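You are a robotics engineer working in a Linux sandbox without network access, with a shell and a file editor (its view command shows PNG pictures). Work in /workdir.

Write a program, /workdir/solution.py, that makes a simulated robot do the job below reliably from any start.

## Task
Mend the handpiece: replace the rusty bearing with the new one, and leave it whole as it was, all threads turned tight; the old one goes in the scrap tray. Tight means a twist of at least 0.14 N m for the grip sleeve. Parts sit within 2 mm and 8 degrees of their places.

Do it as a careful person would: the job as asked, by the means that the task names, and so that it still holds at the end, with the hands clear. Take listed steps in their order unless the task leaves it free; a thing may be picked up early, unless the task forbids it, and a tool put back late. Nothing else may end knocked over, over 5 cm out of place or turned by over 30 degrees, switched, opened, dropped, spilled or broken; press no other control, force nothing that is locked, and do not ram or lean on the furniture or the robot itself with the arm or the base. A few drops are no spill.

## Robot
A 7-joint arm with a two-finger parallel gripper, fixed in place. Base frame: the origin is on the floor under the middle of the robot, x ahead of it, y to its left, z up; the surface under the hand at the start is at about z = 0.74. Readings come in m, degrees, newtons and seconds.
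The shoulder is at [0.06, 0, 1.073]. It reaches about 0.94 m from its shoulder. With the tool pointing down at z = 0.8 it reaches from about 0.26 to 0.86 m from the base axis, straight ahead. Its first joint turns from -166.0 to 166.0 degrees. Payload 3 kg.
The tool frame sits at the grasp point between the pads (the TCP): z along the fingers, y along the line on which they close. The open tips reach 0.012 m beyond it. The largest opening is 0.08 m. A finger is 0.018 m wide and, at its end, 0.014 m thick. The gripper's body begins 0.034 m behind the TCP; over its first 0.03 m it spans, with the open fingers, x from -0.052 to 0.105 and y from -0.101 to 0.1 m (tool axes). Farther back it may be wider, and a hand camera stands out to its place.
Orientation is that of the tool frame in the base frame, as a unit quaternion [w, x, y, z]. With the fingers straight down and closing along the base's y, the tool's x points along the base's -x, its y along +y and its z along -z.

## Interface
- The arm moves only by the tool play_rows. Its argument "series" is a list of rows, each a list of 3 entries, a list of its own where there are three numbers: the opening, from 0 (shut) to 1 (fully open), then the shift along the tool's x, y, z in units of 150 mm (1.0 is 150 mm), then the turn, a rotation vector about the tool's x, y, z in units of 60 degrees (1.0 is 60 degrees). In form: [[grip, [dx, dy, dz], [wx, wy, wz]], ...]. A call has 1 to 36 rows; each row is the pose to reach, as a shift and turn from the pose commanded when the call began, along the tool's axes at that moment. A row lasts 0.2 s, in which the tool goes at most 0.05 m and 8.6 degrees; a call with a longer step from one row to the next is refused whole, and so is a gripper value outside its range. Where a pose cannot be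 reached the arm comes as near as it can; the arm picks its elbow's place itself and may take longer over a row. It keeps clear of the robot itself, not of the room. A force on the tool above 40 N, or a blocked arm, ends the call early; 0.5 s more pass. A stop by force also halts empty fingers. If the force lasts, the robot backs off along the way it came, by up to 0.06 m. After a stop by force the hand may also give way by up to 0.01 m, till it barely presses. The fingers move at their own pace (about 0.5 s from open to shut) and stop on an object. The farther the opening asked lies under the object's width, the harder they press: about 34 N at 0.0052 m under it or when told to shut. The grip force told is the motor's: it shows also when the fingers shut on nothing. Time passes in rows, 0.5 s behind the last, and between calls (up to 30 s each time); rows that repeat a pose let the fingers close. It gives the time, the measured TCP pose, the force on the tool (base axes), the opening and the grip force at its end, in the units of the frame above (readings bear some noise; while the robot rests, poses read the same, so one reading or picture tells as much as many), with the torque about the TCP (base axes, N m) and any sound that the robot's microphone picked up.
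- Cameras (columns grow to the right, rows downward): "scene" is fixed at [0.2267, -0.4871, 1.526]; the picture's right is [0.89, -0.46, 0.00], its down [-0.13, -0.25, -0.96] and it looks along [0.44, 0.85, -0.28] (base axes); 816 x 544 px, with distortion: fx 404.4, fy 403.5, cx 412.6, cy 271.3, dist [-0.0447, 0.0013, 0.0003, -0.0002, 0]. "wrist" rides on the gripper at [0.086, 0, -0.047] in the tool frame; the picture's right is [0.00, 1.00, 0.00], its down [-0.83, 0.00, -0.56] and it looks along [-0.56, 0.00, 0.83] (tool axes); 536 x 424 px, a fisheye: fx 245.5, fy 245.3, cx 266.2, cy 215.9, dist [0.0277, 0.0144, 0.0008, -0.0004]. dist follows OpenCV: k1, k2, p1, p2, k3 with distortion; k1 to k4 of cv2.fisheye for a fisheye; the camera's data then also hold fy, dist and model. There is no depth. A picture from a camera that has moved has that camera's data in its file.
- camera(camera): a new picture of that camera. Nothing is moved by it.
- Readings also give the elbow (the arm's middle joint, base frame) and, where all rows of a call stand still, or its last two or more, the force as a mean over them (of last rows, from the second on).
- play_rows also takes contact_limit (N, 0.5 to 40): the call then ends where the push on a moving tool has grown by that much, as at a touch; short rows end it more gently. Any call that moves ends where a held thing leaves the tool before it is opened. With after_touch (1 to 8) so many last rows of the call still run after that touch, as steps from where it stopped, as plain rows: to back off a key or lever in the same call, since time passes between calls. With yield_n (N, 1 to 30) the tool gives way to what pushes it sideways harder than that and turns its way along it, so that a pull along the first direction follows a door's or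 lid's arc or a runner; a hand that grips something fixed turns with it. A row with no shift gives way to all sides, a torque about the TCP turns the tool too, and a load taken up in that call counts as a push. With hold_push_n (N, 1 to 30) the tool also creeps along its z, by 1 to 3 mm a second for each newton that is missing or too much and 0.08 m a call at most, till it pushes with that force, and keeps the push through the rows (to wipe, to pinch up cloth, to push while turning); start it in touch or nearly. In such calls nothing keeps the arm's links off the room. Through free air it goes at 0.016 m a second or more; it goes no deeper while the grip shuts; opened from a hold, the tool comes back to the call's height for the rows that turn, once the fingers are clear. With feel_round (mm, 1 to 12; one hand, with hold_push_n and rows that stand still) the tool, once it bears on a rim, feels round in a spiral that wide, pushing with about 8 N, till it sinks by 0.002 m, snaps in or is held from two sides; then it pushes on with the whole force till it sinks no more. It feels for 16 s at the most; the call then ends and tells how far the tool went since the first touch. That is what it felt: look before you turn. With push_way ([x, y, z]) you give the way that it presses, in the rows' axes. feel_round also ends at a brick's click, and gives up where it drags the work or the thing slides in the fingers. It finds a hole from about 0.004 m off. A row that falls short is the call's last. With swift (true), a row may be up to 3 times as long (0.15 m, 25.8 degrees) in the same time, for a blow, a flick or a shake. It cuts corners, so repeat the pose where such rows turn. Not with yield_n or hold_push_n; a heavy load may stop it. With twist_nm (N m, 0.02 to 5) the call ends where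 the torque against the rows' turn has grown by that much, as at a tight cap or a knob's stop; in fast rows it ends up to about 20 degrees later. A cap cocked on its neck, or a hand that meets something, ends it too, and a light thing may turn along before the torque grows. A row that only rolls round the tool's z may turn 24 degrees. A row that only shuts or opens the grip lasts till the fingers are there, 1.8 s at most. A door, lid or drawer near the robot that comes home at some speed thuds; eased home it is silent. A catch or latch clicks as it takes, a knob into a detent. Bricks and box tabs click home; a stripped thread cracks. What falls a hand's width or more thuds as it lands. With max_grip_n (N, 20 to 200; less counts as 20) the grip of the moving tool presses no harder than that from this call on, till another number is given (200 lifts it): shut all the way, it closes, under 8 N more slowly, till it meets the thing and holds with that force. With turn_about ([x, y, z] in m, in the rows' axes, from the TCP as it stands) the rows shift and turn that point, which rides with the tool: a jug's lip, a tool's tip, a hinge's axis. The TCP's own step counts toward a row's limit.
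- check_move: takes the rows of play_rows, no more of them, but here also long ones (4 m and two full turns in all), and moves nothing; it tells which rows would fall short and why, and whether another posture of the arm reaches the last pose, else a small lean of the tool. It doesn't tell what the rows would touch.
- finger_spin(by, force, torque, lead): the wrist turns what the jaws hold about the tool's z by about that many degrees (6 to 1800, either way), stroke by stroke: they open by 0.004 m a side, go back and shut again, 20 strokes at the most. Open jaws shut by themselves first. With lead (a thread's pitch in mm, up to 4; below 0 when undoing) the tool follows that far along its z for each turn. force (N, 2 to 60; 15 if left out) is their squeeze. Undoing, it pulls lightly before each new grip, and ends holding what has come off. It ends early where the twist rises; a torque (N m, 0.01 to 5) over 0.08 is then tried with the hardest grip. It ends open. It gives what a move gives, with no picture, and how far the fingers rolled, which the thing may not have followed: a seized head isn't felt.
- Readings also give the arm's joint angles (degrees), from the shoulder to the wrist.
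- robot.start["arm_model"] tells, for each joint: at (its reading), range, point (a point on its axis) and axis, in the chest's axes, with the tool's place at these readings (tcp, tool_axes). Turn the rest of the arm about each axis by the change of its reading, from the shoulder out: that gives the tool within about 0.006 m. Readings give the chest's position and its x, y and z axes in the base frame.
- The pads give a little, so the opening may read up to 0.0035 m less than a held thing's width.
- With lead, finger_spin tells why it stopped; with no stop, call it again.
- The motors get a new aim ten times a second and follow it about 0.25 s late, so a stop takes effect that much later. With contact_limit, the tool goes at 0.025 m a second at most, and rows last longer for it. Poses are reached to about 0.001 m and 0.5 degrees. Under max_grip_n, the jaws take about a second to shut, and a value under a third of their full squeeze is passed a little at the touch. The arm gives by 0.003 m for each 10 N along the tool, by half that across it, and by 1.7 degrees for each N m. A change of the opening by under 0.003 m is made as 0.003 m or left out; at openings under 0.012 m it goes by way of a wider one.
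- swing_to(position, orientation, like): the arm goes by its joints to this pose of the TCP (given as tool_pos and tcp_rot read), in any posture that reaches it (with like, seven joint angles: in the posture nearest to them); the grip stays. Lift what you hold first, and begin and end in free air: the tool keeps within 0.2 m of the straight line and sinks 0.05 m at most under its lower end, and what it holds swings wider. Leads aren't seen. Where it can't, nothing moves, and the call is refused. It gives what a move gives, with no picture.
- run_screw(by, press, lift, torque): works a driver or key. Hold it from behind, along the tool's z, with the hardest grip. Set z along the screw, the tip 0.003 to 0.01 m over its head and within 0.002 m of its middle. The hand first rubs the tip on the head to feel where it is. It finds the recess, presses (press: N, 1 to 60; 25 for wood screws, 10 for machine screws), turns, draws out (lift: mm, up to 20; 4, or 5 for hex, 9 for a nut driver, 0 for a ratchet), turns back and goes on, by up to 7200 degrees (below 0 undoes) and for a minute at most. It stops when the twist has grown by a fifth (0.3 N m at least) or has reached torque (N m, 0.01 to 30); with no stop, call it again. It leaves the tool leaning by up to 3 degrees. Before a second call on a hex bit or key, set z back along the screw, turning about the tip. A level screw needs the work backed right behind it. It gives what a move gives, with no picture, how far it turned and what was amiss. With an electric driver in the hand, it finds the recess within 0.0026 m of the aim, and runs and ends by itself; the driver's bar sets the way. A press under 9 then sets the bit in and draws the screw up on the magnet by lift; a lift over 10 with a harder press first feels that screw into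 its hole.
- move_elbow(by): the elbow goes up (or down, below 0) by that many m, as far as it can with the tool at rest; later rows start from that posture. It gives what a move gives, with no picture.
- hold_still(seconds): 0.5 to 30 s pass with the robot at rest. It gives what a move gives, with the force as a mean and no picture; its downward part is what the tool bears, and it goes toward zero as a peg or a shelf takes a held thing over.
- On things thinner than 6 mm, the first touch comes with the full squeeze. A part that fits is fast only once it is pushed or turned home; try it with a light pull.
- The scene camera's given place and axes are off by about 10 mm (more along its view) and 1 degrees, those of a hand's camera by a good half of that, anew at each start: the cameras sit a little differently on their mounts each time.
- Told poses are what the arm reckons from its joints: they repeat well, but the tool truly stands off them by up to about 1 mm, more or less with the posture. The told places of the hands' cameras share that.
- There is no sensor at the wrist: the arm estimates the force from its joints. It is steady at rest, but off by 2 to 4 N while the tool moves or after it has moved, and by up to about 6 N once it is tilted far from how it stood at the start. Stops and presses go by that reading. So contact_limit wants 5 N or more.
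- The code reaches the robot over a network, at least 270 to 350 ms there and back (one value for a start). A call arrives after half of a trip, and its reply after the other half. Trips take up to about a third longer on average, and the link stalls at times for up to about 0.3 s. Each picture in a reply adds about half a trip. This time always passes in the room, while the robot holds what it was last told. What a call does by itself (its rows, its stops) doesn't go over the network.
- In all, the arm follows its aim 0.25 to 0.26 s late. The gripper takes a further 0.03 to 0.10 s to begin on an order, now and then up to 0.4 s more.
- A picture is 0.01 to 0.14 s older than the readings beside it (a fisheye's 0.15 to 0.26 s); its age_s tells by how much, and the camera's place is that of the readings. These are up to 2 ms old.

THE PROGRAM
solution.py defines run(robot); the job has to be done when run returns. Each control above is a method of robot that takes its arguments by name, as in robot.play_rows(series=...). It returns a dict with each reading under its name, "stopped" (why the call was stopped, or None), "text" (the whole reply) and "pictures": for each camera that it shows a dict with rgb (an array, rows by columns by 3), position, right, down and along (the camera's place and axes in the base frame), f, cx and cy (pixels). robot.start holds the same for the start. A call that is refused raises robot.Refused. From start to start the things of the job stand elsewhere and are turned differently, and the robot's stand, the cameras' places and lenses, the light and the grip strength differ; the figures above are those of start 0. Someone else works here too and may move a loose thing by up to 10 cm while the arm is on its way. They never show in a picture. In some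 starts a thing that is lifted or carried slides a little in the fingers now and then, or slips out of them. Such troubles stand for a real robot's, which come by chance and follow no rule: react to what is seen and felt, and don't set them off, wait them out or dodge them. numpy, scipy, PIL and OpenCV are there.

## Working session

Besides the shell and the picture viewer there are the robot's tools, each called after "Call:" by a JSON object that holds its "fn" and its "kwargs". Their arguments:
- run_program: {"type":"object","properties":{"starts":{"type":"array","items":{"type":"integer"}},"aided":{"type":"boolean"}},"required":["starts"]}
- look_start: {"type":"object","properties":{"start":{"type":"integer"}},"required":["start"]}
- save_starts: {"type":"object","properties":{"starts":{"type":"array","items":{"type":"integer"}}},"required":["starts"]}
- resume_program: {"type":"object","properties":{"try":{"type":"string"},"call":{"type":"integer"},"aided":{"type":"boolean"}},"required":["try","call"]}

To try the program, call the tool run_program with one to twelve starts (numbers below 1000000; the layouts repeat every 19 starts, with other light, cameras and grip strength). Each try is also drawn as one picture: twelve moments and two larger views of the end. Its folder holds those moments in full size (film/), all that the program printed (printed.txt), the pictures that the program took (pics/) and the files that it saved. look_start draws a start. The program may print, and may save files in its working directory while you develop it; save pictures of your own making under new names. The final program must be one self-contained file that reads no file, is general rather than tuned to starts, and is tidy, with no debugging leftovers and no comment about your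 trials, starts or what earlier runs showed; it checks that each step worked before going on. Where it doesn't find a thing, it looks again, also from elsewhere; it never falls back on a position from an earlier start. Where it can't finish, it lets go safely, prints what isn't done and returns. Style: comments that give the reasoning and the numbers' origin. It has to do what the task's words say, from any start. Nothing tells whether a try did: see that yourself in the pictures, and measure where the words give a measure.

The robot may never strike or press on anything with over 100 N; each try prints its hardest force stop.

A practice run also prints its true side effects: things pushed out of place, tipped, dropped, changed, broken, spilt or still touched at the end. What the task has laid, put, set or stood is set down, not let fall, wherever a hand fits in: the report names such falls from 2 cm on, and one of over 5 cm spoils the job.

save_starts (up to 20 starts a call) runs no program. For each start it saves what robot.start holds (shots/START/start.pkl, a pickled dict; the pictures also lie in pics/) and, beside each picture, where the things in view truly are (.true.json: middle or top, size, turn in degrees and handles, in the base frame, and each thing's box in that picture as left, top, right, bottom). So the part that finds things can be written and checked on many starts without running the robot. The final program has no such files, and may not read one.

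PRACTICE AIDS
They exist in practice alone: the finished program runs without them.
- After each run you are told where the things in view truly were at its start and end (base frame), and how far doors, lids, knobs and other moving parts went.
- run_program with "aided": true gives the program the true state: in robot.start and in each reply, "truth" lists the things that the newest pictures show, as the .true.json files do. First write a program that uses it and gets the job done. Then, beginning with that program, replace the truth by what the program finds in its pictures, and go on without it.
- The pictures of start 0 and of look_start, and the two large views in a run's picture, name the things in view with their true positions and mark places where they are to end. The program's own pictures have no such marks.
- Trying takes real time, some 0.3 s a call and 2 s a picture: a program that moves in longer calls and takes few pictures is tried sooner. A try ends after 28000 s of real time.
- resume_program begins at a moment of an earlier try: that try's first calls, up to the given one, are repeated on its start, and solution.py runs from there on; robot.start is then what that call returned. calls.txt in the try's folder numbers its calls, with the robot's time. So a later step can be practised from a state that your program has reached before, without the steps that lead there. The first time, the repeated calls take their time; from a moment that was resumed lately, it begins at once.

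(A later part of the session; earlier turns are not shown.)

```bash
cd /workdir && for r in 031_start0 031_start7; do echo == $r; grep -n "fit_part\|free_spot\|truth \[\|left the\|seize\|lay_aside" runs/$r/log.txt | sed 's/array//g; s/ play / /; s/, /,/g; s/  */ /g; s/ J3 [-0-9]*//; s/ T [-0-9.]*//; s/take\///; s/bring\///' | cut -c1-140 | awk '!/travel/' | head -75; done
```

```text
== 031_start0
90: > fit_part ['grip sleeve'] (0.34,([0.2566,0.6009,0.7531]),'tilt',96,'az',-153)
91: > fit_part ['grip sleeve'] (0.34,([0.2567,0.6009,0.7531]),'tilt',96,'az',-153)
92: truth [([0.255,0.6,0.753],96)]
94: 211.6 _seize2/seize/_dropping_go [0.2572,0.6013,0.7979] y27 l0 F [-0.5,0.1,0.8] w 0.0376 0.2 8 
95: 214.6 _seize2/seize/_dropping_go [0.257,0.601,0.7579] y27 l0 F [-1.8,1.6,1.6] w 0.0376 0.0 8 
97: > free_spot ['grip sleeve'] [0.2397 0.4319 0.74 ]
99: 218.4 rescue/lay_aside/_dropping_go [0.2572,0.6013,0.7878] y27 l0 F [-2.9,1.4,0.1] w 0.0255 34.5 
102: 227.9 rescue/lay_aside/_dropping_go [0.24,0.4321,0.8095] y-185 l0 F [-0.2,-0.2,1.4] w 0.0 26.0 row 8: the held thing left the tool; the
129: > fit_part ['grip sleeve'] (0.32,([0.1798,0.4231,0.7531]),'tilt',96,'az',-159)
130: > fit_part ['grip sleeve'] (0.37,([0.1845,0.4244,0.7531]),'tilt',96,'az',7)
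131: > fit_part ['grip sleeve'] (0.14,([0.3744,0.5888,0.7686]),'tilt',0,'az',-160)
132: truth [([0.184,0.423,0.753],96)]
134: 276.9 _seize2/seize/_dropping_go [0.1844,0.424,0.7973] y7 l0 F [0.4,1.8,1.6] w 0.0372 0.1 8 
135: 280.1 _seize2/seize/_dropping_go [0.1849,0.4244,0.7535] y7 l0 F [0.2,-0.6,3.0] w 0.0372 0.1 8 
137: > free_spot ['grip sleeve'] [0.2397 0.4319 0.74 ]
139: 283.9 rescue/lay_aside/_dropping_go [0.1845,0.4242,0.7833] y7 l0 F [0.3,2.7,0.8] w 0.0258 33.9 
142: 290.3 rescue/lay_aside/_dropping_go [0.2397,0.4318,0.8098] y-5 l0 F [0.4,1.9,0.1] w 0.0258 33.7 
143: 295.4 rescue/lay_aside/_dropping_go [0.2396,0.4318,0.7531] y-5 l0 F [-1.2,0.5,1.9] w 0.0258 34.3 6 row 21: touch; the commanded pose no
144: 296.6 rescue/lay_aside/_dropping_go [0.2395,0.4319,0.7543] y-5 l0 F [-0.6,1.6,1.8] w 0.0258 34.3 
145: 298.1 lay_aside/release/_dropping_go [0.2395,0.4319,0.7543] y-5 l0 F [-0.6,1.7,2.2] w 0.0418 0.1 
146: 300.3 rescue/lay_aside/_dropping_go [0.2396,0.4317,0.8099] y-5 l0 F [-0.2,0.5,1.2] w 0.0418 0.0 
214: > fit_part ['new bearing'] (0.29,([0.4187,0.4546,0.7649]),'tilt',180,'az',-66)
215: > fit_part ['new bearing'] (0.42,([0.2935,0.4609,0.7485]),'tilt',90,'az',-103)
216: > fit_part ['new bearing'] (0.32,([0.2404,0.2634,0.7485]),'tilt',90,'az',-106)
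217: > fit_part ['new bearing'] (0.05,([0.2228,0.2387,0.7485]),'tilt',90,'az',44)
218: truth [([0.293,0.46,0.748],90)]
220: 391.1 _seize2/seize/_dropping_go [0.2926,0.4617,0.7967] y77 l0 F [-1.5,1.7,1.8] w 0.0281 0.0 8 
221: 394.3 _seize2/seize/_dropping_go [0.2932,0.4618,0.7527] y77 l0 F [-0.4,1.3,3.0] w 0.0281 0.0 8 
223: > free_spot ['new bearing'] [0.1797 0.5119 0.74 ]
225: 398.2 rescue/lay_aside/_dropping_go [0.2934,0.4613,0.7828] y77 l0 F [-0.3,0.6,2.5] w 0.0148 33.9 
228: 407.9 rescue/lay_aside/_dropping_go [0.1792,0.5117,0.81] y-135 l0 F [-0.1,1.0,2.4] w 0.0148 33.7 
229: 413.2 rescue/lay_aside/_dropping_go [0.1796,0.5123,0.7526] y-135 l0 F [-0.3,0.8,4.0] w 0.0148 34.5 6 row 22: touch; the commanded pose 
230: 414.5 rescue/lay_aside/_dropping_go [0.1797,0.5125,0.7542] y-135 l0 F [-1.7,0.8,1.4] w 0.0148 34.0 
231: 415.9 lay_aside/release/_dropping_go [0.1796,0.5124,0.7542] y-135 l0 F [-1.7,0.8,1.5] w 0.0319 0.1 
232: 418.2 rescue/lay_aside/_dropping_go [0.1797,0.5123,0.8095] y-135 l0 F [1.2,2.8,2.1] w 0.0319 0.0 
243: > fit_part ['new bearing'] (0.45,([0.1813,0.5141,0.7473]),'tilt',90,'az',-133)
244: truth [([0.181,0.514,0.748],90)]
247: 453.8 _seize2/seize/_dropping_go [0.1811,0.5145,0.798] y47 l18 F [-0.2,1.5,3.0] w 0.0277 0.0 8 
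248: 457.0 _seize2/seize/_dropping_go [0.1813,0.5146,0.7553] y47 l18 F [-1.4,-1.7,0.6] w 0.0277 0.1 8 
250: 460.2 retrieve/lay_aside/_dropping_go [0.1812,0.5146,0.7852] y47 l18 F [-1.1,1.5,0.9] w 0.0148 33.8 
253: 468.1 retrieve/lay_aside/_dropping_go [0.1802,0.5122,0.8096] y44 l55 F [1.0,3.1,1.8] w 0.0148 34.3 
254: 472.3 retrieve/lay_aside/_dropping_go [0.1799,0.5126,0.7659] y44 l55 F [0.0,4.4,2.0] w 0.0 26.5 6 row 16: the held thing left the tool;
281: > fit_part ['new bearing'] (0.66,([0.1889,0.5217,0.7436]),'tilt',3,'az',3)
282: > fit_part ['new bearing'] (0.29,([0.4185,0.4546,0.7652]),'tilt',180,'az',-125)
283: truth [([0.188,0.521,0.743],0)]
285: 517.9 _seize2/seize/_dropping_go [0.1891,0.5215,0.7964] y48 l0 F [0.6,0.6,2.7] w 0.0277 0.0 8 
286: 521.2 _seize2/seize/_dropping_go [0.189,0.5216,0.753] y48 l0 F [-0.5,0.4,2.3] w 0.0277 0.1 8 
288: > free_spot ['new bearing'] [0.1797 0.5119 0.74 ]
290: 524.9 rescue/lay_aside/_dropping_go [0.1891,0.5213,0.783] y48 l0 F [-0.7,1.5,2.1] w 0.0156 34.0 
293: 532.0 rescue/lay_aside/_dropping_go [0.1801,0.5116,0.8098] y90 l0 F [-0.8,0.5,1.0] w 0.0156 34.3 
294: 537.1 rescue/lay_aside/_dropping_go [0.1796,0.5116,0.7529] y90 l0 F [0.0,0.0,2.9] w 0.0156 34.4 6 row 22: touch; the commanded pose now
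295: 538.4 rescue/lay_aside/_dropping_go [0.1796,0.5116,0.7543] y90 l0 F [0.8,2.0,2.4] w 0.0156 34.0 
296: 539.9 lay_aside/release/_dropping_go [0.1796,0.5116,0.7543] y90 l0 F [0.8,2.0,2.6] w 0.0315 0.1 
297: 542.1 rescue/lay_aside/_dropping_go [0.1794,0.5112,0.8102] y90 l0 F [-1.2,0.9,1.7] w 0.0315 0.0 
307: > fit_part ['new bearing'] (0.8,([0.1798,0.5114,0.7435]),'tilt',179,'az',-134)
308: truth [([0.179,0.511,0.743],0)]
311: 573.6 _seize2/seize/_dropping_go [0.1801,0.5115,0.7967] y45 l0 F [0.3,1.1,1.9] w 0.0281 0.2 8 
312: 576.8 _seize2/seize/_dropping_go [0.1803,0.5117,0.7535] y45 l0 F [0.0,1.8,0.3] w 0.0281 0.0 8 
361: > fit_part ['grip sleeve'] (0.07,([0.4421,0.4432,0.7631]),'tilt',96,'az',154)
362: > fit_part ['grip sleeve'] (0.07,([0.2274,0.2615,0.7531]),'tilt',96,'az',44)
363: > fit_part ['grip sleeve'] (0.33,([0.2302,0.2638,0.7531]),'tilt',96,'az',-116)
364: > fit_part ['grip sleeve'] (0.13,([0.376 ,0.5793,0.7531]),'tilt',96,'az',128)
365: truth [([0.227,0.258,0.753],96)]
367: 659.7 _seize2/seize/_dropping_go [0.2311,0.2636,0.796] y64 l0 F [0.1,1.9,2.3] w 0.038 0.1 8 
368: 663.0 _seize2/seize/_dropping_go [0.2304,0.2642,0.7533] y64 l0 F [1.7,1.2,1.9] w 0.038 0.1 8 
370: > free_spot ['grip sleeve'] [0.2397 0.4319 0.74 ]
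372: 666.5 rescue/lay_aside/_dropping_go [0.2304,0.2642,0.7827] y64 l0 F [-0.3,1.1,2.7] w 0.0243 34.3 
375: 675.6 rescue/lay_aside/_dropping_go [0.2404,0.432,0.8093] y-185 l0 F [0.2,0.1,1.3] w 0.0243 34.6 
376: 680.8 rescue/lay_aside/_dropping_go [0.2406,0.4323,0.7527] y-185 l0 F [-1.0,1.6,1.8] w 0.0243 34.4 6 row 22: touch; the commanded pose 
377: 682.1 rescue/lay_aside/_dropping_go [0.2403,0.4325,0.7542] y-185 l0 F [-0.3,2.1,0.7] w 0.0243 33.6 
378: 683.8 lay_aside/release/_dropping_go [0.2404,0.4326,0.7542] y-185 l0 F [-0.4,2.2,1.1] w 0.0426 0.1 
379: 686.0 rescue/lay_aside/_dropping_go [0.24,0.4325,0.8098] y-185 l0 F [-0.6,2.0,3.0] w 0.0426 0.1 
390: > fit_part ['grip sleeve'] (0.33,([0.2516,0.4364,0.7531]),'tilt',97,'az',175)
391: > fit_part ['grip sleeve'] (0.33,([0.2515,0.4365,0.7531]),'tilt',97,'az',175)
392: truth [([0.251,0.436,0.753],96)]
== 031_start7
100: > fit_part ['grip sleeve'] (0.36,([0.7073,0.1708,0.7531]),'tilt',96,'az',-127)
101: > fit_part ['grip sleeve'] (0.36,([0.7072,0.1709,0.7531]),'tilt',96,'az',-127)
102: truth [([0.708,0.171,0.753],96)]
104: 214.1 _seize2/seize/_dropping_go [0.7074,0.1698,0.7974] y-38 l0 F [0.4,0.8,0.5] w 0.069 0.1 8 
105: 217.1 _seize2/seize/_dropping_go [0.7074,0.1708,0.758] y-38 l0 F [-0.4,0.1,0.7] w 0.069 0.1 8 
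107: > free_spot ['grip sleeve'] [0.4473 0.0998 0.74 ]
109: 221.4 rescue/lay_aside/_dropping_go [0.7065,0.1703,0.7884] y-38 l0 F [-0.8,0.7,-0.8] w 0.0569 36.9 
112: 230.6 rescue/lay_aside/_dropping_go [0.4469,0.1004,0.8097] y90 l0 F [0.0,-0.2,0.8] w 0.0569 36.4 
113: 235.4 rescue/lay_aside/_dropping_go [0.4475,0.1001,0.7578] y90 l0 F [1.4,0.9,-1.3] w 0.0566 35.2 6 row 20: touch; the commanded pose no
114: 236.6 rescue/lay_aside/_dropping_go [0.4474,0.1,0.7594] y90 l0 F [-0.1,0.1,-2.5] w 0.0566 35.2 
115: 238.1 lay_aside/release/_dropping_go [0.4474,0.1,0.7594] y-270 l0 F [-0.7,0.1,-2.1] w 0.0686 0.1 
116: 240.3 rescue/lay_aside/_dropping_go [0.4471,0.0994,0.8098] y-270 l0 F [-0.8,1.1,-0.4] w 0.0686 0.1 
183: > fit_part ['new bearing'] (0.65,([ 0.5459,-0.0011, 0.7436]),'tilt',2,'az',142)
184: > fit_part ['new bearing'] (0.32,([0.4236,0.1026,0.7589]),'tilt',90,'az',-6)
185: > fit_part ['new bearing'] (0.27,([0.4686,0.1037,0.7485]),'tilt',90,'az',65)
186: > fit_part ['new bearing'] (0.2,([ 0.5093,-0.0373, 0.7668]),'tilt',0,'az',95)
187: truth []
189: 330.2 _seize2/seize/_dropping_go [0.5469,-0.0015,0.7976] y7 l10 F [-0.3,-0.3,0.6] w 0.0285 0.1 8 
190: 333.5 _seize2/seize/_dropping_go [0.5467,-0.0016,0.7543] y7 l10 F [1.0,1.7,-0.5] w 0.0285 0.1 8 
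192: > free_spot ['new bearing'] [ 0.4273 -0.1402 0.74 ]
194: 337.4 rescue/lay_aside/_dropping_go [0.5467,-0.0013,0.7845] y7 l10 F [-1.5,1.0,-1.6] w 0.0156 36.9 
198: 348.3 rescue/lay_aside/_dropping_go [0.4279,-0.1404,0.8099] y-185 l10 F [-1.3,0.5,0.5] w 0.0156 36.9 
199: 353.3 rescue/lay_aside/_dropping_go [0.4281,-0.1407,0.7544] y-185 l10 F [-0.4,-0.3,2.4] w 0.0156 37.0 6 row 21: touch; the commanded po
200: 354.6 rescue/lay_aside/_dropping_go [0.4281,-0.141,0.7556] y-185 l10 F [0.0,-0.5,0.0] w 0.0156 36.5 
201: 356.0 lay_aside/release/_dropping_go [0.4281,-0.141,0.7556] y-185 l10 F [0.0,-0.4,0.1] w 0.0316 0.0 
202: 358.2 rescue/lay_aside/_dropping_go [0.4283,-0.1409,0.8099] y-185 l10 F [1.0,0.3,-1.3] w 0.0316 0.0 
240: > fit_part ['new bearing'] (0.32,([0.4235,0.1026,0.7589]),'tilt',90,'az',-5)
241: > fit_part ['new bearing'] (0.26,([0.468 ,0.104 ,0.7485]),'tilt',90,'az',66)
242: > fit_part ['new bearing'] (0.64,([ 0.3952,-0.0508, 0.7439]),'tilt',176,'az',-140)
243: > fit_part ['new bearing'] (0.21,([ 0.5092,-0.0375, 0.7671]),'tilt',0,'az',-175)
244: truth []
246: 426.8 _seize2/seize/_dropping_go [0.3957,-0.0496,0.7966] y-5 l0 F [0.3,-0.1,0.7] w 0.0285 0.0 8 
247: 430.7 _seize2/seize/_dropping_go [0.3956,-0.05,0.7525] y-5 l0 F [0.1,-0.4,-1.2] w 0.0285 0.1 8 
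249: > free_spot ['new bearing'] [ 0.4273 -0.1402 0.74 ]
251: 434.5 rescue/lay_aside/_dropping_go [0.396,-0.0504,0.7826] y-5 l0 F [1.2,0.2,-2.2] w 0.0148 37.3 
254: 443.3 rescue/lay_aside/_dropping_go [0.4275,-0.14,0.8094] y85 l0 F [-0.8,0.3,0.2] w 0.0148 36.5 
255: 448.5 rescue/lay_aside/_dropping_go [0.4279,-0.1403,0.7527] y85 l0 F [-1.0,0.6,-1.2] w 0.0148 37.6 6 row 22: touch; the commanded pose 
256: 449.8 rescue/lay_aside/_dropping_go [0.428,-0.1399,0.7545] y85 l0 F [-1.0,0.7,-1.4] w 0.0148 37.2 
257: 451.2 lay_aside/release/_dropping_go [0.428,-0.14,0.7544] y85 l0 F [-1.0,0.7,-1.5] w 0.032 0.1 
258: 453.4 rescue/lay_aside/_dropping_go [0.4283,-0.1407,0.8096] y85 l0 F [-0.4,1.2,-1.1] w 0.032 0.1 
268: > fit_part ['new bearing'] (0.79,([ 0.4276,-0.1397, 0.7437]),'tilt',0,'az',-77)
269: truth []
272: 486.1 _seize2/seize/_dropping_go [0.428,-0.1394,0.7968] y0 l0 F [-0.6,0.1,1.4] w 0.0281 0.0 8 
273: 489.3 _seize2/seize/_dropping_go [0.4282,-0.1395,0.7528] y0 l0 F [1.0,1.0,-0.3] w 0.0281 0.0 8 
275: 492.9 retrieve/_dropping_go [0.428,-0.1395,0.7898] y0 l0 F [-0.6,0.1,-0.1] w 0.0 27.9 row 6: the held thing left the tool; the commande
303: > fit_part ['new bearing'] (0.6,([ 0.4283,-0.1391, 0.7433]),'tilt',0,'az',-179)
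304: > fit_part ['new bearing'] (0.32,([0.4235,0.1028,0.7588]),'tilt',90,'az',175)
305: > fit_part ['new bearing'] (0.26,([0.4681,0.1042,0.7485]),'tilt',90,'az',68)
306: > fit_part ['new bearing'] (0.18,([ 0.5102,-0.0385, 0.7635]),'tilt',180,'az',-22)
307: truth [([0.429,-0.139,0.743],180)]
309: 538.2 _seize2/seize/_dropping_go [0.4281,-0.1389,0.7969] y1 l0 F [0.9,0.8,1.7] w 0.0281 0.1 8 
310: 541.5 _seize2/seize/_dropping_go [0.4281,-0.139,0.7536] y1 l0 F [0.1,-0.3,1.6] w 0.0281 0.0 8 
312: > free_spot ['new bearing'] [ 0.4273 -0.1402 0.74 ]
314: 545.3 rescue/lay_aside/_dropping_go [0.4279,-0.1385,0.7827] y1 l0 F [0.0,0.1,-2.3] w 0.0148 36.8 
317: 554.8 rescue/lay_aside/_dropping_go [0.4275,-0.1403,0.8101] y-230 l0 F [0.6,0.0,0.6] w 0.0148 36.7 
318: 559.9 rescue/lay_aside/_dropping_go [0.4273,-0.1405,0.7536] y-230 l0 F [-0.5,-0.1,-0.2] w 0.0148 37.1 6 row 21: touch; the commanded po
319: 561.1 rescue/lay_aside/_dropping_go [0.4273,-0.1405,0.7548] y-230 l0 F [-0.7,-0.4,-0.6] w 0.0148 37.2 
320: 562.6 lay_aside/release/_dropping_go [0.4273,-0.1405,0.7548] y-230 l0 F [-0.6,-0.3,-0.5] w 0.032 0.0 
321: 564.8 rescue/lay_aside/_dropping_go [0.4271,-0.1405,0.8101] y-230 l0 F [0.0,0.0,-1.2] w 0.032 0.1 
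332: > fit_part ['new bearing'] (0.81,([ 0.4262,-0.1392, 0.7434]),'tilt',1,'az',169)
333: truth [([0.427,-0.139,0.743],180)]
336: 598.9 _seize2/seize/_dropping_go [0.4261,-0.1396,0.7965] y0 l0 F [-0.8,-0.8,0.3] w 0.0281 0.0 8 
337: 602.1 _seize2/seize/_dropping_go [0.4262,-0.1395,0.7531] y0 l0 F [-0.2,-0.8,0.5] w 0.0281 0.0 8 
360: > fit_part ['grip sleeve'] (0.39,([0.448 ,0.099 ,0.7531]),'tilt',96,'az',0)
361: > fit_part ['grip sleeve'] (0.39,([0.4479,0.099 ,0.753 ]),'tilt',96,'az',0)
362: truth [([0.448,0.099,0.753],96)]
365: 649.8 _seize2/seize/_dropping_go [0.4519,0.0989,0.7991] y0 l40 F [-0.4,0.4,-0.4] w 0.0378 0.1 8 
366: 653.1 _seize2/seize/_dropping_go [0.4518,0.0991,0.7561] y0 l40 F [-0.2,-1.4,-0.6] w 0.0378 0.0 8 
446: > fit_part ['polisher'] (0.46,([0.6147,0.0859,0.7495]),'tilt',90,'az',-80)
447: truth [([0.613,0.099,0.751],95)]
449: 848.8 _seize2/seize/_dropping_go [0.6144,0.0851,0.7964] y-81 l0 F [0.4,-0.2,1.2] w 0.0308 0.0 8 
450: 852.1 _seize2/seize/_dropping_go [0.6138,0.0853,0.7532] y-81 l0 F [0.2,-1.1,-0.5] w 0.0308 0.1 8 
452: > free_spot ['polisher'] [0.4473 0.0998 0.74 ]
454: 856.0 rescue/lay_aside/_dropping_go [0.6143,0.085,0.7825] y-81 l0 F [-0.2,0.5,-2.0] w 0.0183 37.1 
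457: 864.1 rescue/lay_aside/_dropping_go [0.4472,0.0998,0.8101] y-0 l0 F [-0.9,0.2,1.2] w 0.0183 36.9 
```

```bash
cd /workdir; ls; wc -l src/*; cat dev/build.sh; cat src/p1_head.py
```

```text
dev
pics
runs
shots
solution.py
src
start0
  132 src/p1_head.py
  427 src/p2_vision.py
  140 src/p3_arm.py
  732 src/p4_job.py
 1431 total
#!/bin/bash
# usage: build.sh [extra files appended]
cd /workdir; cat src/p[0-9]_*.py "$@" > solution.py; python3 -m pyflakes solution.py 2>/dev/null; python3 -c "import ast;ast.parse(open('solution.py').read())"; wc -l solution.py
"""Mend the handpiece: change its rusty bearing for the new one.

The polisher is pulled and the grip sleeve unscrewed, and both are parked on the parts board. The
rusty bearing goes to the scrap tray and the new one onto the spindle; then sleeve and polisher go
back. Everything is found with the wrist camera, whose mount is first calibrated on the handpiece.

Lengths are in m and angles in degrees. A pose on the bench is (x, y, yaw). A stance of the hand is
(yaw, lean): the camera looks along the yaw, and the lean swings the fingertips that way.
"""
from collections import namedtuple
from itertools import product

import cv2
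import numpy as np
from scipy.optimize import least_squares
from scipy.spatial.transform import Rotation

UP = np.array([0.0, 0.0, 1.0])

# The robot and the bench, as the task describes them.
BENCH = 0.74
SHOULDER = np.array([0.06, 0.0, 1.073])
FULL_OPENING = 0.08
FINGERTIP = 0.012

# The parts, measured in calibrated pictures and by touch. Heights are those of the whole handpiece.
COLLAR_TOP = BENCH + 0.085      # the sleeve's lower rim screws down onto it
BEARING_SEAT = BENCH + 0.118
SPINDLE_TOP = BENCH + 0.146
POLISHER_TOP = BENCH + 0.1688
PLATE_TOP = BENCH + 0.010       # of the parts board and of the bearing holder
BLOCK_TOP = BENCH + 0.026       # the board's block, with a hole for the polisher's shank
PEG_TOP = BENCH + 0.028         # the board's peg for the sleeve; the holder's pins are as high
PIN_SEAT = BENCH + 0.022        # the new bearing rests here on its pin
TRAY_FLOOR = BENCH + 0.004
TRAY_RIM = BENCH + 0.022
HOLE_AT, PEG_AT, PIN_AT = 0.028, -0.026, -0.024     # along the plates, from their middles
HEAD_RADIUS, HEAD_HEIGHT, POLISHER_LENGTH = 0.0096, 0.0073, 0.0348
SLEEVE_RADIUS, SLEEVE_LENGTH = 0.0135, 0.057
BEARING_RADIUS, BEARING_HEIGHT = 0.0085, 0.0065
THREAD_PITCH, THREAD_TURNS = 0.001, 3
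CARD_WIDTH, CARD_LENGTH, CARD_LEAN = 0.42, 0.297, 26    # an A3 card that leans back

# A part: the width that the jaws read on it, the opening with which they pass it, and how far the
# TCP is above its lower end in the usual hold. Its shape is one or two turned pieces, each a list
# of (height, radius). Left to itself, it rests with its axis at one of the tilts.
Part = namedtuple("Part", "name width opening hang colour shape tilts")
HEAD_FOOT = POLISHER_LENGTH - HEAD_HEIGHT
POLISHER = Part("polisher", 0.0185, 0.034, HEAD_FOOT + HEAD_HEIGHT / 2, "green",
                (((0, 0.0015), (HEAD_FOOT - 0.002, 0.0015)),
                 ((HEAD_FOOT, HEAD_RADIUS), (POLISHER_LENGTH, HEAD_RADIUS))), (74, 90, 180))
# Held any lower, the sleeve would bring the palm down on the spindle.
SLEEVE = Part("grip sleeve", 0.0255, 0.042, 0.0315, "steel",
              (((0, 0.0127), (0.017, SLEEVE_RADIUS), (0.032, 0.0129), (0.042, 0.011),
                (SLEEVE_LENGTH, 0.0073)),), (0, 96))
RING = (((0, BEARING_RADIUS), (BEARING_HEIGHT, BEARING_RADIUS)),)
# The old bearing is held near the fingertips, so that it can be set down on the tray's floor.
OLD_BEARING = Part("rusty bearing", 0.016, 0.030, 0.011, "rust", RING, (0, 90, 180))
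NEW_BEARING = Part("new bearing", 0.016, 0.032, 0.004, "steel", RING, (0, 90, 180))


class Setback(Exception):
    """A step did not come off; it may be tried again after a fresh look."""


def waist(part):
    """The height of the middle of a part's thickest piece."""
    return (part.shape[-1][0][0] + part.shape[-1][-1][0]) / 2


def unit(vectors):
    return vectors / (np.linalg.norm(vectors, axis=-1, keepdims=True) + 1e-12)


def heading(yaw):
    angle = np.radians(yaw)
    return np.stack([np.cos(angle), np.sin(angle), 0 * angle], axis=-1)


def bearing_of(way):
    return np.degrees(np.arctan2(way[1], way[0]))


def radial(point):
    """The yaw that points from the shoulder to a point."""
    return bearing_of(point[:2] - SHOULDER[:2])


def nearest_turn(yaw, wanted, period=360):
    return wanted + (yaw - wanted + period / 2) % period - period / 2


def at(point, z):
    return np.array([point[0], point[1], z], float)


def distance(a, b):
    """Distance on the bench, whatever the heights."""
    return np.hypot(a[0] - b[0], a[1] - b[1])


def turned(vectors, yaw):
    return np.asarray(vectors, float) @ np.array([heading(yaw), heading(yaw + 90), UP])


def placed(points, pose):
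    """Points of a thing, given in its own axes, in the base frame."""
    return turned(points, pose[2]) + at(pose, 0)


def tool_axes(yaw, lean):
    upright = np.column_stack([-heading(yaw), heading(yaw + 90), -UP])
    return upright @ Rotation.from_euler("y", -lean, degrees=True).as_matrix()


def quaternion_axes(q):
    return Rotation.from_quat([*q[1:], q[0]]).as_matrix()


def hand_boxes(opening):
    """The hand as boxes (low corner, high corner) in tool axes; the four of the fingers first."""
    h = opening / 2
    return np.array([
        [[-0.009, h, -0.010], [0.009, h + 0.014, FINGERTIP]],
        [[-0.009, -h - 0.014, -0.010], [0.009, -h, FINGERTIP]],
        [[-0.011, h, -0.034], [0.011, h + 0.027, -0.010]],
        [[-0.011, -h - 0.027, -0.034], [0.011, -h, -0.010]],
        [[-0.052, -0.101, -0.130], [0.052, 0.101, -0.034]],     # body
        [[0.052, -0.025, -0.110], [0.105, 0.025, -0.034]],      # camera
        [[-0.060, -0.060, -0.300], [0.060, 0.060, -0.130]]])    # wrist
```

```bash
cd /workdir; sed -n 1,420p src/p4_job.py
```

```text
# ----------------------------------------------------------------------------------------- the job

TRAVEL = BENCH + 0.20   # at this TCP height a held sleeve passes well over the spindle
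HOVER = 0.045           # the last picture is taken this far above the working height
TOUCH = 6               # N; the force estimate is off by up to 4 N while the arm moves
LEANS = (0, 8, 16, 24, -10, -20)
STEEP = 28              # at a greater lean, the camera no longer looks down on a held part
SCOOP_LEAN = -40        # the most at which the fingertips reach the bench before the palm does
TIP_LEAN = -55          # from a grip at 18, this tilts a part past its tipping point
# Where a blocked part is tried next, in mm ahead and to the left. The fittings' chamfers catch
# from about 1 mm, and the camera judges ahead less well than sideways.
PROBES = ((0, 0), (1, 0), (-1, 0), (0, 1), (0, -1), (1.8, 0.8), (-1.8, -0.8), (1.8, -0.8),
          (-1.8, 0.8), (0, 2), (0, -2), (3, 0), (-3, 0))
# Off the handpiece a part has a seat: on which thing, how far along it, and its lower end's height.
SEATS = {POLISHER: ("board", HOLE_AT, PLATE_TOP), SLEEVE: ("board", PEG_AT, PLATE_TOP),
         NEW_BEARING: ("holder", PIN_AT, PIN_SEAT), OLD_BEARING: ("tray", 0, TRAY_FLOOR)}
# The height of its lower end on the handpiece. Unscrewed, the sleeve rests on top of its thread.
HOMES = {POLISHER: POLISHER_TOP - POLISHER_LENGTH, SLEEVE: COLLAR_TOP + THREAD_TURNS * THREAD_PITCH,
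         NEW_BEARING: BEARING_SEAT, OLD_BEARING: BEARING_SEAT}


class Workplace:
    """Where everything is, and how the hand gets there."""

    def __init__(self, robot):
        self.robot, self.arm = robot, Arm(robot)
        self.mount = np.zeros(6)
        self.home = self.card = None    # poses of the handpiece's axis and of the card
        self.poses = {}                 # of the loose things
        self.first_views = []           # of the untouched workplace
        self.spots = {}                 # where parts were laid aside
        # The held part's axis is offset ahead of the TCP, and its lower end drops under the TCP.
        # If it hangs crooked, that tip is off the axis (ahead and to the left).
        self.offset, self.drop, self.tip = 0.0, 0.0, np.zeros(3)
        # A part is at "home" on the handpiece, on its "seat" or in the "hand". One that has fallen
        # is "astray" until it is laid "aside".
        self.where = {POLISHER: "home", SLEEVE: "home", OLD_BEARING: "home", NEW_BEARING: "seat"}

    def look(self):
        return View(self.robot.camera(camera="wrist"), self.arm.now, self.mount)

    def beside_home(self, ahead, left, z):
        return placed([ahead, left, z], self.home)

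    def survey(self):
        """Find the handpiece, the card and the loose things, and calibrate the camera on them."""
        arm, view = self.arm, View(self.robot.start, self.robot.start, self.mount)
        # Lookouts lie high over everything, on an arc around the robot.
        lookouts = radial(arm.aim) + np.array([0, 40, -40, 80, -80])
        for yaw in [None, *lookouts]:
            if yaw is not None:
                arm.go(at(SHOULDER, 1.15) + 0.42 * heading(yaw), yaw, 0)
                view = self.look()
            for rough in search(view, STAND, view.tcp, 0.6):
                self.home = at(rough, nearest_turn(rough[2], radial(rough), 180))
                try:
                    arm.go(self.beside_home(-0.03, 0, BENCH + 0.30), self.home[2], 0, FULL_OPENING)
                    if self.calibrate():
                        return
                except Setback as setback:
                    print(f"survey: {setback}")
                arm.to_height(BENCH + 0.30)
        raise Setback("the handpiece was not found")

    def calibrate(self):
        """The camera sits up to 1 cm off its told place. Seen from several sides, the polisher's
        head, the stand and the plates agree only under the right mount."""
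        arm, first = self.arm, self.look()
        rough = search(first, STAND, self.home, 0.05)
        if not rough:
            return False
        stand = locate(first, STAND, at(rough[0], nearest_turn(rough[0][2], self.home[2], 180)), 5)[0]
        head, share = locate(first, head_outline(POLISHER_TOP), stand, 14)
        if share < 0.4:
            return False
        self.home = at(head, stand[2])
        outlines = {"head": head_outline(POLISHER_TOP), "stand": STAND}
        poses = {"head": head, "stand": stand}
        views, sightings = [first], []

        def sight(view, names, slack):
            for name in names:
                pose, share = locate(view, outlines[name], poses[name], slack)
                # A plate that is not about where it was may have been moved, and is left out.
                if share > 0.4 and (name not in LOOSE or distance(pose, poses[name]) < 0.008):
                    yield name, outlines[name], find_edges(view, outlines[name], pose)

        sightings += sight(first, outlines, 0)
        for ahead, left, z, turn in ((0, 0, 0.23, 55), (0, 0, 0.23, -55), (-0.03, -0.11, 0.22, -10),
                                     (-0.03, 0.10, 0.22, 15), (0, 0, 0.205, 0)):
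            arm.go(self.beside_home(ahead, left, BENCH + z), self.home[2] + turn)
            views.append(self.look())
            sightings += sight(views[-1], outlines, 20 if len(views) < 4 else 8)
            self.mount, poses = adjust(sightings, self.mount, poses, "soft_l1")
        for view in views:
            view.remount(self.mount)
        # Now the plates can be told apart by their size, and their sharp edges refine the fit.
        for name in ("board", "holder"):
            if any(self.recognise(name, view) for view in views):
                outlines[name], poses[name] = LOOSE[name], self.poses[name]
        for slack, loss in ((3, "soft_l1"), (0, "cauchy")):
            sightings = [seen for view in views for seen in sight(view, outlines, slack)]
            self.mount, poses = adjust(sightings, self.mount, poses, loss)
        if sum(name == "head" and support(edges, outline, poses[name]) > 0.5
               for name, outline, edges in sightings) < 4:
            self.mount = np.zeros(6)
            return False
        self.home = at(poses["head"], poses["stand"][2])
        self.card, self.first_views = find_card(first, self.home), views
        for name in LOOSE:
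            if not any(self.recognise(name, view) for view in views):
                self.hunt(name)
        return True

    def recognise(self, name, view):
        """Look for a loose thing all over one picture."""
        known = self.poses.get(name)
        pose = identify(view, name, *((self.home, 0.4) if known is None else (known, 0.2)))
        if pose is None:
            return False
        if known is not None:
            pose[2] = nearest_turn(pose[2], known[2], 180)
        elif name != "tray":
            # A plate's ends differ by the dark hole in the block or by the bearing's blue seal.
            def mark(end):
                if name == "board":
                    return view.dark_spot(placed([HOLE_AT, 0, BLOCK_TOP], end), 0.0015, 0.0055)
                seal = placed([PIN_AT, 0, PIN_SEAT + BEARING_HEIGHT], end) + circle(0.0065, 0)
                r, _, b = view.colours(seal).mean(axis=0)
                return b / r
            pose = max(pose, pose + [0, 0, 180], key=mark)
        self.poses[name] = pose
        return True

    def lookouts(self):
        """Pictures from high over the work, from several sides."""
        for ahead, left, turn in ((-0.03, 0, 0), (-0.05, -0.16, -20), (-0.05, 0.16, 20),
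                                  (-0.20, 0, 0), (-0.03, -0.10, 60), (-0.03, 0.10, -60)):
            self.travel(self.beside_home(ahead, left, 0), self.home[2] + turn, self.arm.lean,
                        height=BENCH + 0.28)
            yield self.look()

    def revisit(self):
        """The first pictures taken anew, so that what has changed stands out."""
        views = []
        for earlier in self.first_views:
            self.travel(earlier.tcp, nearest_turn(earlier.yaw, self.home[2]), 0, FULL_OPENING, earlier.tcp[2])
            views.append(self.look())
            views[-1].earlier = earlier
            for name in LOOSE:
                self.refresh(name, views[-1])
        return views

    def hunt(self, name):
        if not any(self.recognise(name, view) for view in self.lookouts()):
            raise Setback(f"the {name} was not found")

    def track(self, name, view):
        """Measure a loose thing again; False if it is not about where it was."""
        pose, share = locate(view, LOOSE[name], self.poses[name])
        if share < 0.35 or distance(pose, self.poses[name]) > 0.005:
            return False
        self.poses[name] = pose
        return True

    def refresh(self, name, view):
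        """Keep up with a loose thing if a picture shows its place plainly."""
        if view.sees(placed(LOOSE[name].points, self.poses[name])).mean() > 0.7 and not self.track(name, view):
            self.recognise(name, view)

    def seat(self, part):
        """Where a part's lower end is on its seat."""
        name, along, z = SEATS[part]
        point = placed([along, 0, z], self.poses[name])
        if name == "tray":
            # Of a tray at the end of the arm's reach, the near half is used.
            point -= np.clip(distance(point, SHOULDER) - 0.80, 0, 0.012) * heading(radial(point))
        return point

    def obstacles(self, part, near):
        """Points of all that the hand has to miss near a point, but for the part it deals with."""
        fitted = {other for other in self.where if self.where[other] == "home" and other is not part}
        points = [post(self.home, SLEEVE_RADIUS, BENCH + 0.04, COLLAR_TOP + 0.005),
                  placed(box_outline("blue", (0.027, 0.027), BENCH + 0.042, 0).points, self.home),
                  post(self.beside_home(0, -0.04, 0), 0.012, BENCH + 0.015, BENCH + 0.04)]    # knob
        if distance(near, self.home) > 0.01:
            points.append(post(self.home, SLEEVE_RADIUS if SLEEVE in fitted else BEARING_RADIUS,
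                               COLLAR_TOP, POLISHER_TOP if POLISHER in fitted else SPINDLE_TOP))
        if self.card is not None:
            up, across = np.mgrid[0:CARD_LENGTH:0.01, -CARD_WIDTH / 2 - 0.02:CARD_WIDTH / 2 + 0.021:0.01]
            slope = np.radians(CARD_LEAN)
            face = np.stack([up * np.sin(slope) - 0.005, across, BENCH + up * np.cos(slope)], axis=-1)
            points.append(placed(face.reshape(-1, 3), self.card))
        if "tray" in self.poses:
            points.append(placed(box_outline("red", (0.053, 0.038), TRAY_RIM, 0).points, self.poses["tray"]))
        sleeve_top = PLATE_TOP + SLEEVE_LENGTH if self.where[SLEEVE] == "seat" else PEG_TOP
        block_top = PLATE_TOP + POLISHER_LENGTH if self.where[POLISHER] == "seat" else BLOCK_TOP
        for name, along, radius, top in (("board", PEG_AT, SLEEVE_RADIUS, sleeve_top),
                                         ("board", HOLE_AT, 0.012, block_top),
                                         ("holder", PIN_AT, 0.007, PEG_TOP), ("holder", -PIN_AT, 0.007, PEG_TOP)):
            if name in self.poses and distance(near, placed([along, 0, 0], self.poses[name])) > 0.005:
                points.append(post(placed([along, 0, 0], self.poses[name]), radius, PLATE_TOP, top))
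        points = np.vstack(points)
        return points[np.linalg.norm(points[:, :2] - near[:2], axis=1) < 0.25]

    def effort(self, point, yaw, lean, opening, obstacles, margin):
        """The cost of working at a point, straight down from above. The hand likes to face the
        bench upright, to keep a margin clear and to stay short of the arm's limits."""
        axes = tool_axes(yaw, lean)
        column = [at(point, z) for z in np.linspace(point[2], max(point[2], TRAVEL), 4)]
        room = min(clearance(p, axes, opening, obstacles) for p in column)
        stretch = max(wrist_reach(p, axes) for p in column)
        twist = abs(yaw - radial(point) - 45)
        return (abs(yaw - self.home[2]) / 100 + abs(lean) / 8 + 600 * max(0, margin - room)
                + 1000 * max(0, stretch - 0.706) + 0.15 * max(0, twist - 150))

    def stance(self, part, point, leans):
        """The best (cost, yaw, lean) for dealing with a part at a point."""
        obstacles = self.obstacles(part, point)
        return min((self.effort(point, yaw, lean, part.opening, obstacles, 0.012), yaw, lean)
                   for yaw in wrist_yaw(self.home[2] + np.arange(0, 360, 10), point) for lean in leans)

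    def travel(self, point, yaw, lean, opening=None, height=TRAVEL):
        """Up, and over to above a point; higher than usual where the card is in the way."""
        arm = self.arm
        obstacles = self.obstacles(arm.load, (arm.aim + at(point, 0)) / 2)
        for z in (height, BENCH + 0.26, BENCH + 0.32):
            z = max(z, height)
            way = np.linspace(np.r_[at(arm.aim, z), arm.yaw, arm.lean], np.r_[at(point, z), yaw, lean], 12)
            if all(clearance(p[:3], tool_axes(*p[3:]), arm.opening, obstacles) > 0.01 for p in way):
                break
        if arm.aim[2] < z - 0.002:
            arm.to_height(z, step=0.025)
        arm.go(at(point, z), yaw, lean, opening, step=0.03 if arm.load else 0.04)

    def approach(self, part, leans):
        """Hover over a part's seat, which someone may have moved meanwhile, and measure it anew.
        Gives the pictures from travel height and from close by."""
        arm, name = self.arm, SEATS[part][0]
        for _ in range(6):
            target = self.seat(part) + part.hang * UP
            _, yaw, lean = self.stance(part, target, leans)
            self.travel(target, yaw, lean, None if arm.load else part.opening)
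            view, planned = self.look(), dict(self.poses)
            for other in LOOSE.keys() - {name}:
                self.refresh(other, view)
            if not self.track(name, view) and not self.recognise(name, view):
                self.hunt(name)
            if distance(arm.aim, target) > 0.005 or any(
                    distance(planned[other], self.poses[other]) > 0.005 for other in LOOSE):
                continue
            arm.go(self.seat(part) + (part.hang + HOVER) * UP, step=0.03)
            close = self.look()
            if self.track(name, close):
                return view, close
        raise Setback(f"the {name} could not be measured")

    def over_home(self, part, leans):
        arm = self.arm
        _, yaw, lean = self.stance(part, at(self.home, HOMES[part] + part.hang), leans)
        self.travel(self.home, yaw, lean, None if arm.load else part.opening)

    def is_at(self, part, foot, view):
        """Does the picture show a part standing with its lower end at a point?"""
        if part is POLISHER:
            return view.shows("green", foot + circle(0.0065, POLISHER_LENGTH - 0.001)).mean() > 0.5
        if part is SLEEVE:
            tops = bench_grid(foot, 0.003, foot[2] + SLEEVE_LENGTH, 0.0015).reshape(-1, 3)
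            return max(view.dark_spot(top, 0.003, 0.0063) for top in tops) > 0.45    # its hole
        colour = "blue" if part is NEW_BEARING else "rust"
        return view.shows(colour, foot + circle(0.0065, BEARING_HEIGHT)).mean() > 0.25

    def is_seated(self, part, view):
        if part is not OLD_BEARING:
            return self.is_at(part, self.seat(part), view)
        floor = np.stack(np.broadcast_arrays(np.arange(-0.046, 0.047, 0.001)[:, None],
                                             np.arange(-0.031, 0.032, 0.001), TRAY_FLOOR + 0.005), axis=-1)
        # Seen from above, the bearing takes the red out of some 200 of these square millimetres.
        red, green, _ = view.colours(placed(floor, self.poses["tray"])).T
        return 80 < np.sum(red - green < np.median(red - green) / 2) < 500

    def is_home(self, part, view):
        if part is SLEEVE:
            # It is there if it hides the bearing.
            return not any(self.is_at(bearing, at(self.home, BEARING_SEAT), view)
                           for bearing in (OLD_BEARING, NEW_BEARING))
        # A polisher that is not pushed home stands higher.
        return any(self.is_at(part, at(self.home, HOMES[part] + up), view)
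                   for up in ((0, 0.005, 0.01) if part is POLISHER else (0,)))


class Salvage(Workplace):
    """Gets a fallen part back into the hand. It may lie anyhow, close to other things, so it is
    first moved to a free spot, where it can be measured from all sides and gripped aslant."""

    def hold(self, part, foot, tilt=0):
        """Note how a part sits in the fingers, from where its lower end was when they shut and how
        far it was tilted towards the yaw."""
        axes = tool_axes(self.arm.yaw, -tilt)
        self.offset, self.drop = -(foot - self.arm.position) @ axes[:, 0], (foot - self.arm.position) @ axes[:, 2]
        self.where[part], self.tip = "hand", np.zeros(3)

    def floor(self, point):
        """The point under a point on the bench or on a plate."""
        for name in ("board", "holder"):
            local = turned(at(point - self.poses[name], 0), -self.poses[name][2])
            if np.all(abs(local[:2]) < LOOSE[name].half):
                return at(point, PLATE_TOP)
        return at(point, BENCH)

    def walls(self):
        """The low edges that a fingertip meets near the bench."""
        outlines = [placed(LOOSE[name].points, self.poses[name]) for name in LOOSE]
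        return np.vstack(outlines + [placed(STAND.points, self.home)])

    def free_spot(self, part):
        """Bare bench in easy reach, with room for the hand to turn on the spot."""
        grid = bench_grid(self.home, 0.3, BENCH, 0.02).reshape(-1, 3)
        spots = []
        for spot in grid[abs(np.linalg.norm(grid[:, :2] - SHOULDER[:2], axis=1) - 0.52) < 0.13]:
            ring = spot + circle(0.05, 0)
            if any(np.mean(view.sees(ring) & view.shows("bench", ring)) > 0.95 for view in self.first_views):
                others = [self.spots[other] for other in self.spots if self.where[other] == "aside"]
                points = np.vstack([self.obstacles(part, spot), self.walls(), *others])
                # Tall things have to be missed by the hand's body, which reaches out 0.115.
                room = np.linalg.norm(points[:, :2] - spot[:2], axis=1) - 0.06 * (points[:, 2] > BENCH + 0.04)
                spots.append((min(room.min(), 0.09) - 0.05 * distance(spot, self.home), *spot))
        if not spots or max(spots)[0] < 0.06:
            raise Setback("there is no free spot on the bench")
        return np.array(max(spots)[1:])

    def seize(self, part, centre, axis, leans, turns):
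        """Grip a part that lies about, with the hand turned by one of the turns from its axis."""
        arm, grips = self.arm, []
        obstacles = np.vstack([self.obstacles(part, centre), self.walls()])
        lying, bottom = abs(axis[2]) < 0.9, self.floor(centre)[2] + 0.001
        for turn, lean in product(turns if lying else range(0, 360, 15), leans):
            yaw = wrist_yaw(bearing_of(axis) + turn, centre)
            by_its_ends = lying and abs(heading(turn)[1]) > 0.7
            width = part.shape[-1][-1][0] - part.shape[-1][0][0] if by_its_ends else part.width
            held, axes = part._replace(width=width, opening=width + 0.012), tool_axes(yaw, lean)
            low = max(centre[2], bottom + depth(hand_boxes(0)[:2], axes))
            # In a tight place, the edge or the very end of the pads will do.
            for shift, lift in product((0, -0.004, 0.004, -0.008, 0.008), (0, 0.005)):
                point = at(centre, low + lift) + shift * heading(yaw)
                x, _, z = (centre - point) @ axes
                if abs(x) < 0.009 and z < FINGERTIP:
                    cost = (self.effort(point, yaw, lean, held.opening, obstacles, 0.005) + 200 * abs(x)
                            + 300 * max(0, z - 0.006) + lying * abs(nearest_turn(turn, 0, 90)) / 15)
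                    grips.append((cost, yaw, lean, held, *point))
        # A higher cost means that the hand would be well inside something, or out of reach.
        if not grips or min(grips)[0] > 14:
            raise Setback("the hand cannot get at it")
        _, yaw, lean, held, *point = min(grips)
        self.travel(point, yaw, lean, held.opening)
        if not arm.go(point, step=0.004, touch=TOUCH + 2):
            arm.to_height(arm.position[2] + 0.001)
        arm.grip(held)

    def lay_aside(self, part, spot, yaw, lean):
        """Lay the held part down on the bench."""
        arm = self.arm
        arm.to_height(arm.aim[2] + 0.03, step=0.008)
        self.travel(spot, wrist_yaw(yaw, spot), lean)
        arm.to_height(BENCH + 0.07, step=0.02)
        body, fingers = (depth(boxes, arm.axes) for boxes in np.split(hand_boxes(0), [4])[::-1])
        if not arm.to_height(BENCH + max(body + 0.003, fingers - 0.003), step=0.003, touch=TOUCH):
            arm.to_height(arm.position[2] + 0.0015)
        arm.release(max(part.opening, arm.load.opening))
        arm.to_height(BENCH + 0.07, step=0.01)
        self.where[part], self.spots[part] = "aside", spot

    def rescue(self, part):
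        """Find a part that has fallen and lay it aside; the old bearing just stays in the hand."""
        arm, views = self.arm, self.revisit()
        taken = [self.seat(other) for other in SEATS if self.where[other] == "seat"]
        taken += [self.spots[other] for other in self.spots if self.where[other] == "aside"]
        fits = [fit_part(views, part, self.floor(spot)) for spot in new_spots(views, part, self.home, 0.4)
                if all(distance(spot, other) > 0.02 for other in taken if part.colour == "steel")]
        # True fits score 0.3 and more.
        score, centre, axis = max(fits, key=lambda fit: fit[0], default=(0, None, None))
        if score < 0.24:
            raise Setback("it was not found")
        # Jaws that close askew turn a bearing into line, but not the long parts.
        turns = range(0, 360, {POLISHER: 180, SLEEVE: 90}.get(part, 30))
        self.seize(part, centre, axis, (0, 10, 20, -15, -30), turns)
        if part is OLD_BEARING:
            self.where[part] = "hand"
            arm.to_height(arm.aim[2] + 0.03, step=0.008)
        else:
            spot = self.free_spot(part)
            wanted = self.stance(part, spot + 0.03 * UP, (TIP_LEAN,))[1]
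            self.lay_aside(part, spot, arm.yaw + wanted - bearing_of(axis), arm.lean)

    def retrieve(self, part):
        """Pick up a part that was laid aside, so that it ends upright in the hand."""
        arm, spot = self.arm, self.spots[part]
        for _ in range(4):
            facing = self.stance(part, spot + 0.03 * UP, (TIP_LEAN,))[1]
            views, yaws = [], self.home[2] + np.array([-60, 30, 120])
            self.travel(spot, yaws[0], 0, FULL_OPENING)
            for yaw in yaws:
                arm.go(at(spot, BENCH + 0.075), yaw, step=0.025)
                views.append(self.look())
            fits = [fit_part(views, part, at(near, BENCH)) for near in new_spots(views, part, spot, 0.06)]
            score, centre, axis = max(fits, key=lambda fit: fit[0], default=(0, None, None))
            if score < 0.24 or distance(centre, spot) > 0.04:
                break
            tilt = min(part.tilts, key=lambda rest: abs(rest - np.degrees(np.arccos(axis[2]))))
            if part is NEW_BEARING and tilt != 90:
                self.seize(part, centre, UP, (0,), ())
                self.hold(part, at(centre, BENCH))
                arm.to_height(BENCH + 0.05, step=0.008)
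                return
            if part is not NEW_BEARING and tilt % 180:
                # A quarter turn of the lean stands it up; the hand cannot lean far either way.
                self.seize(part, centre, axis, (SCOOP_LEAN,), (0,))
                axis = np.sin(np.radians(tilt)) * heading(arm.yaw) + np.cos(np.radians(tilt)) * UP
                self.hold(part, centre - waist(part) * axis, tilt)
                arm.to_height(BENCH + 0.05, step=0.008)
```

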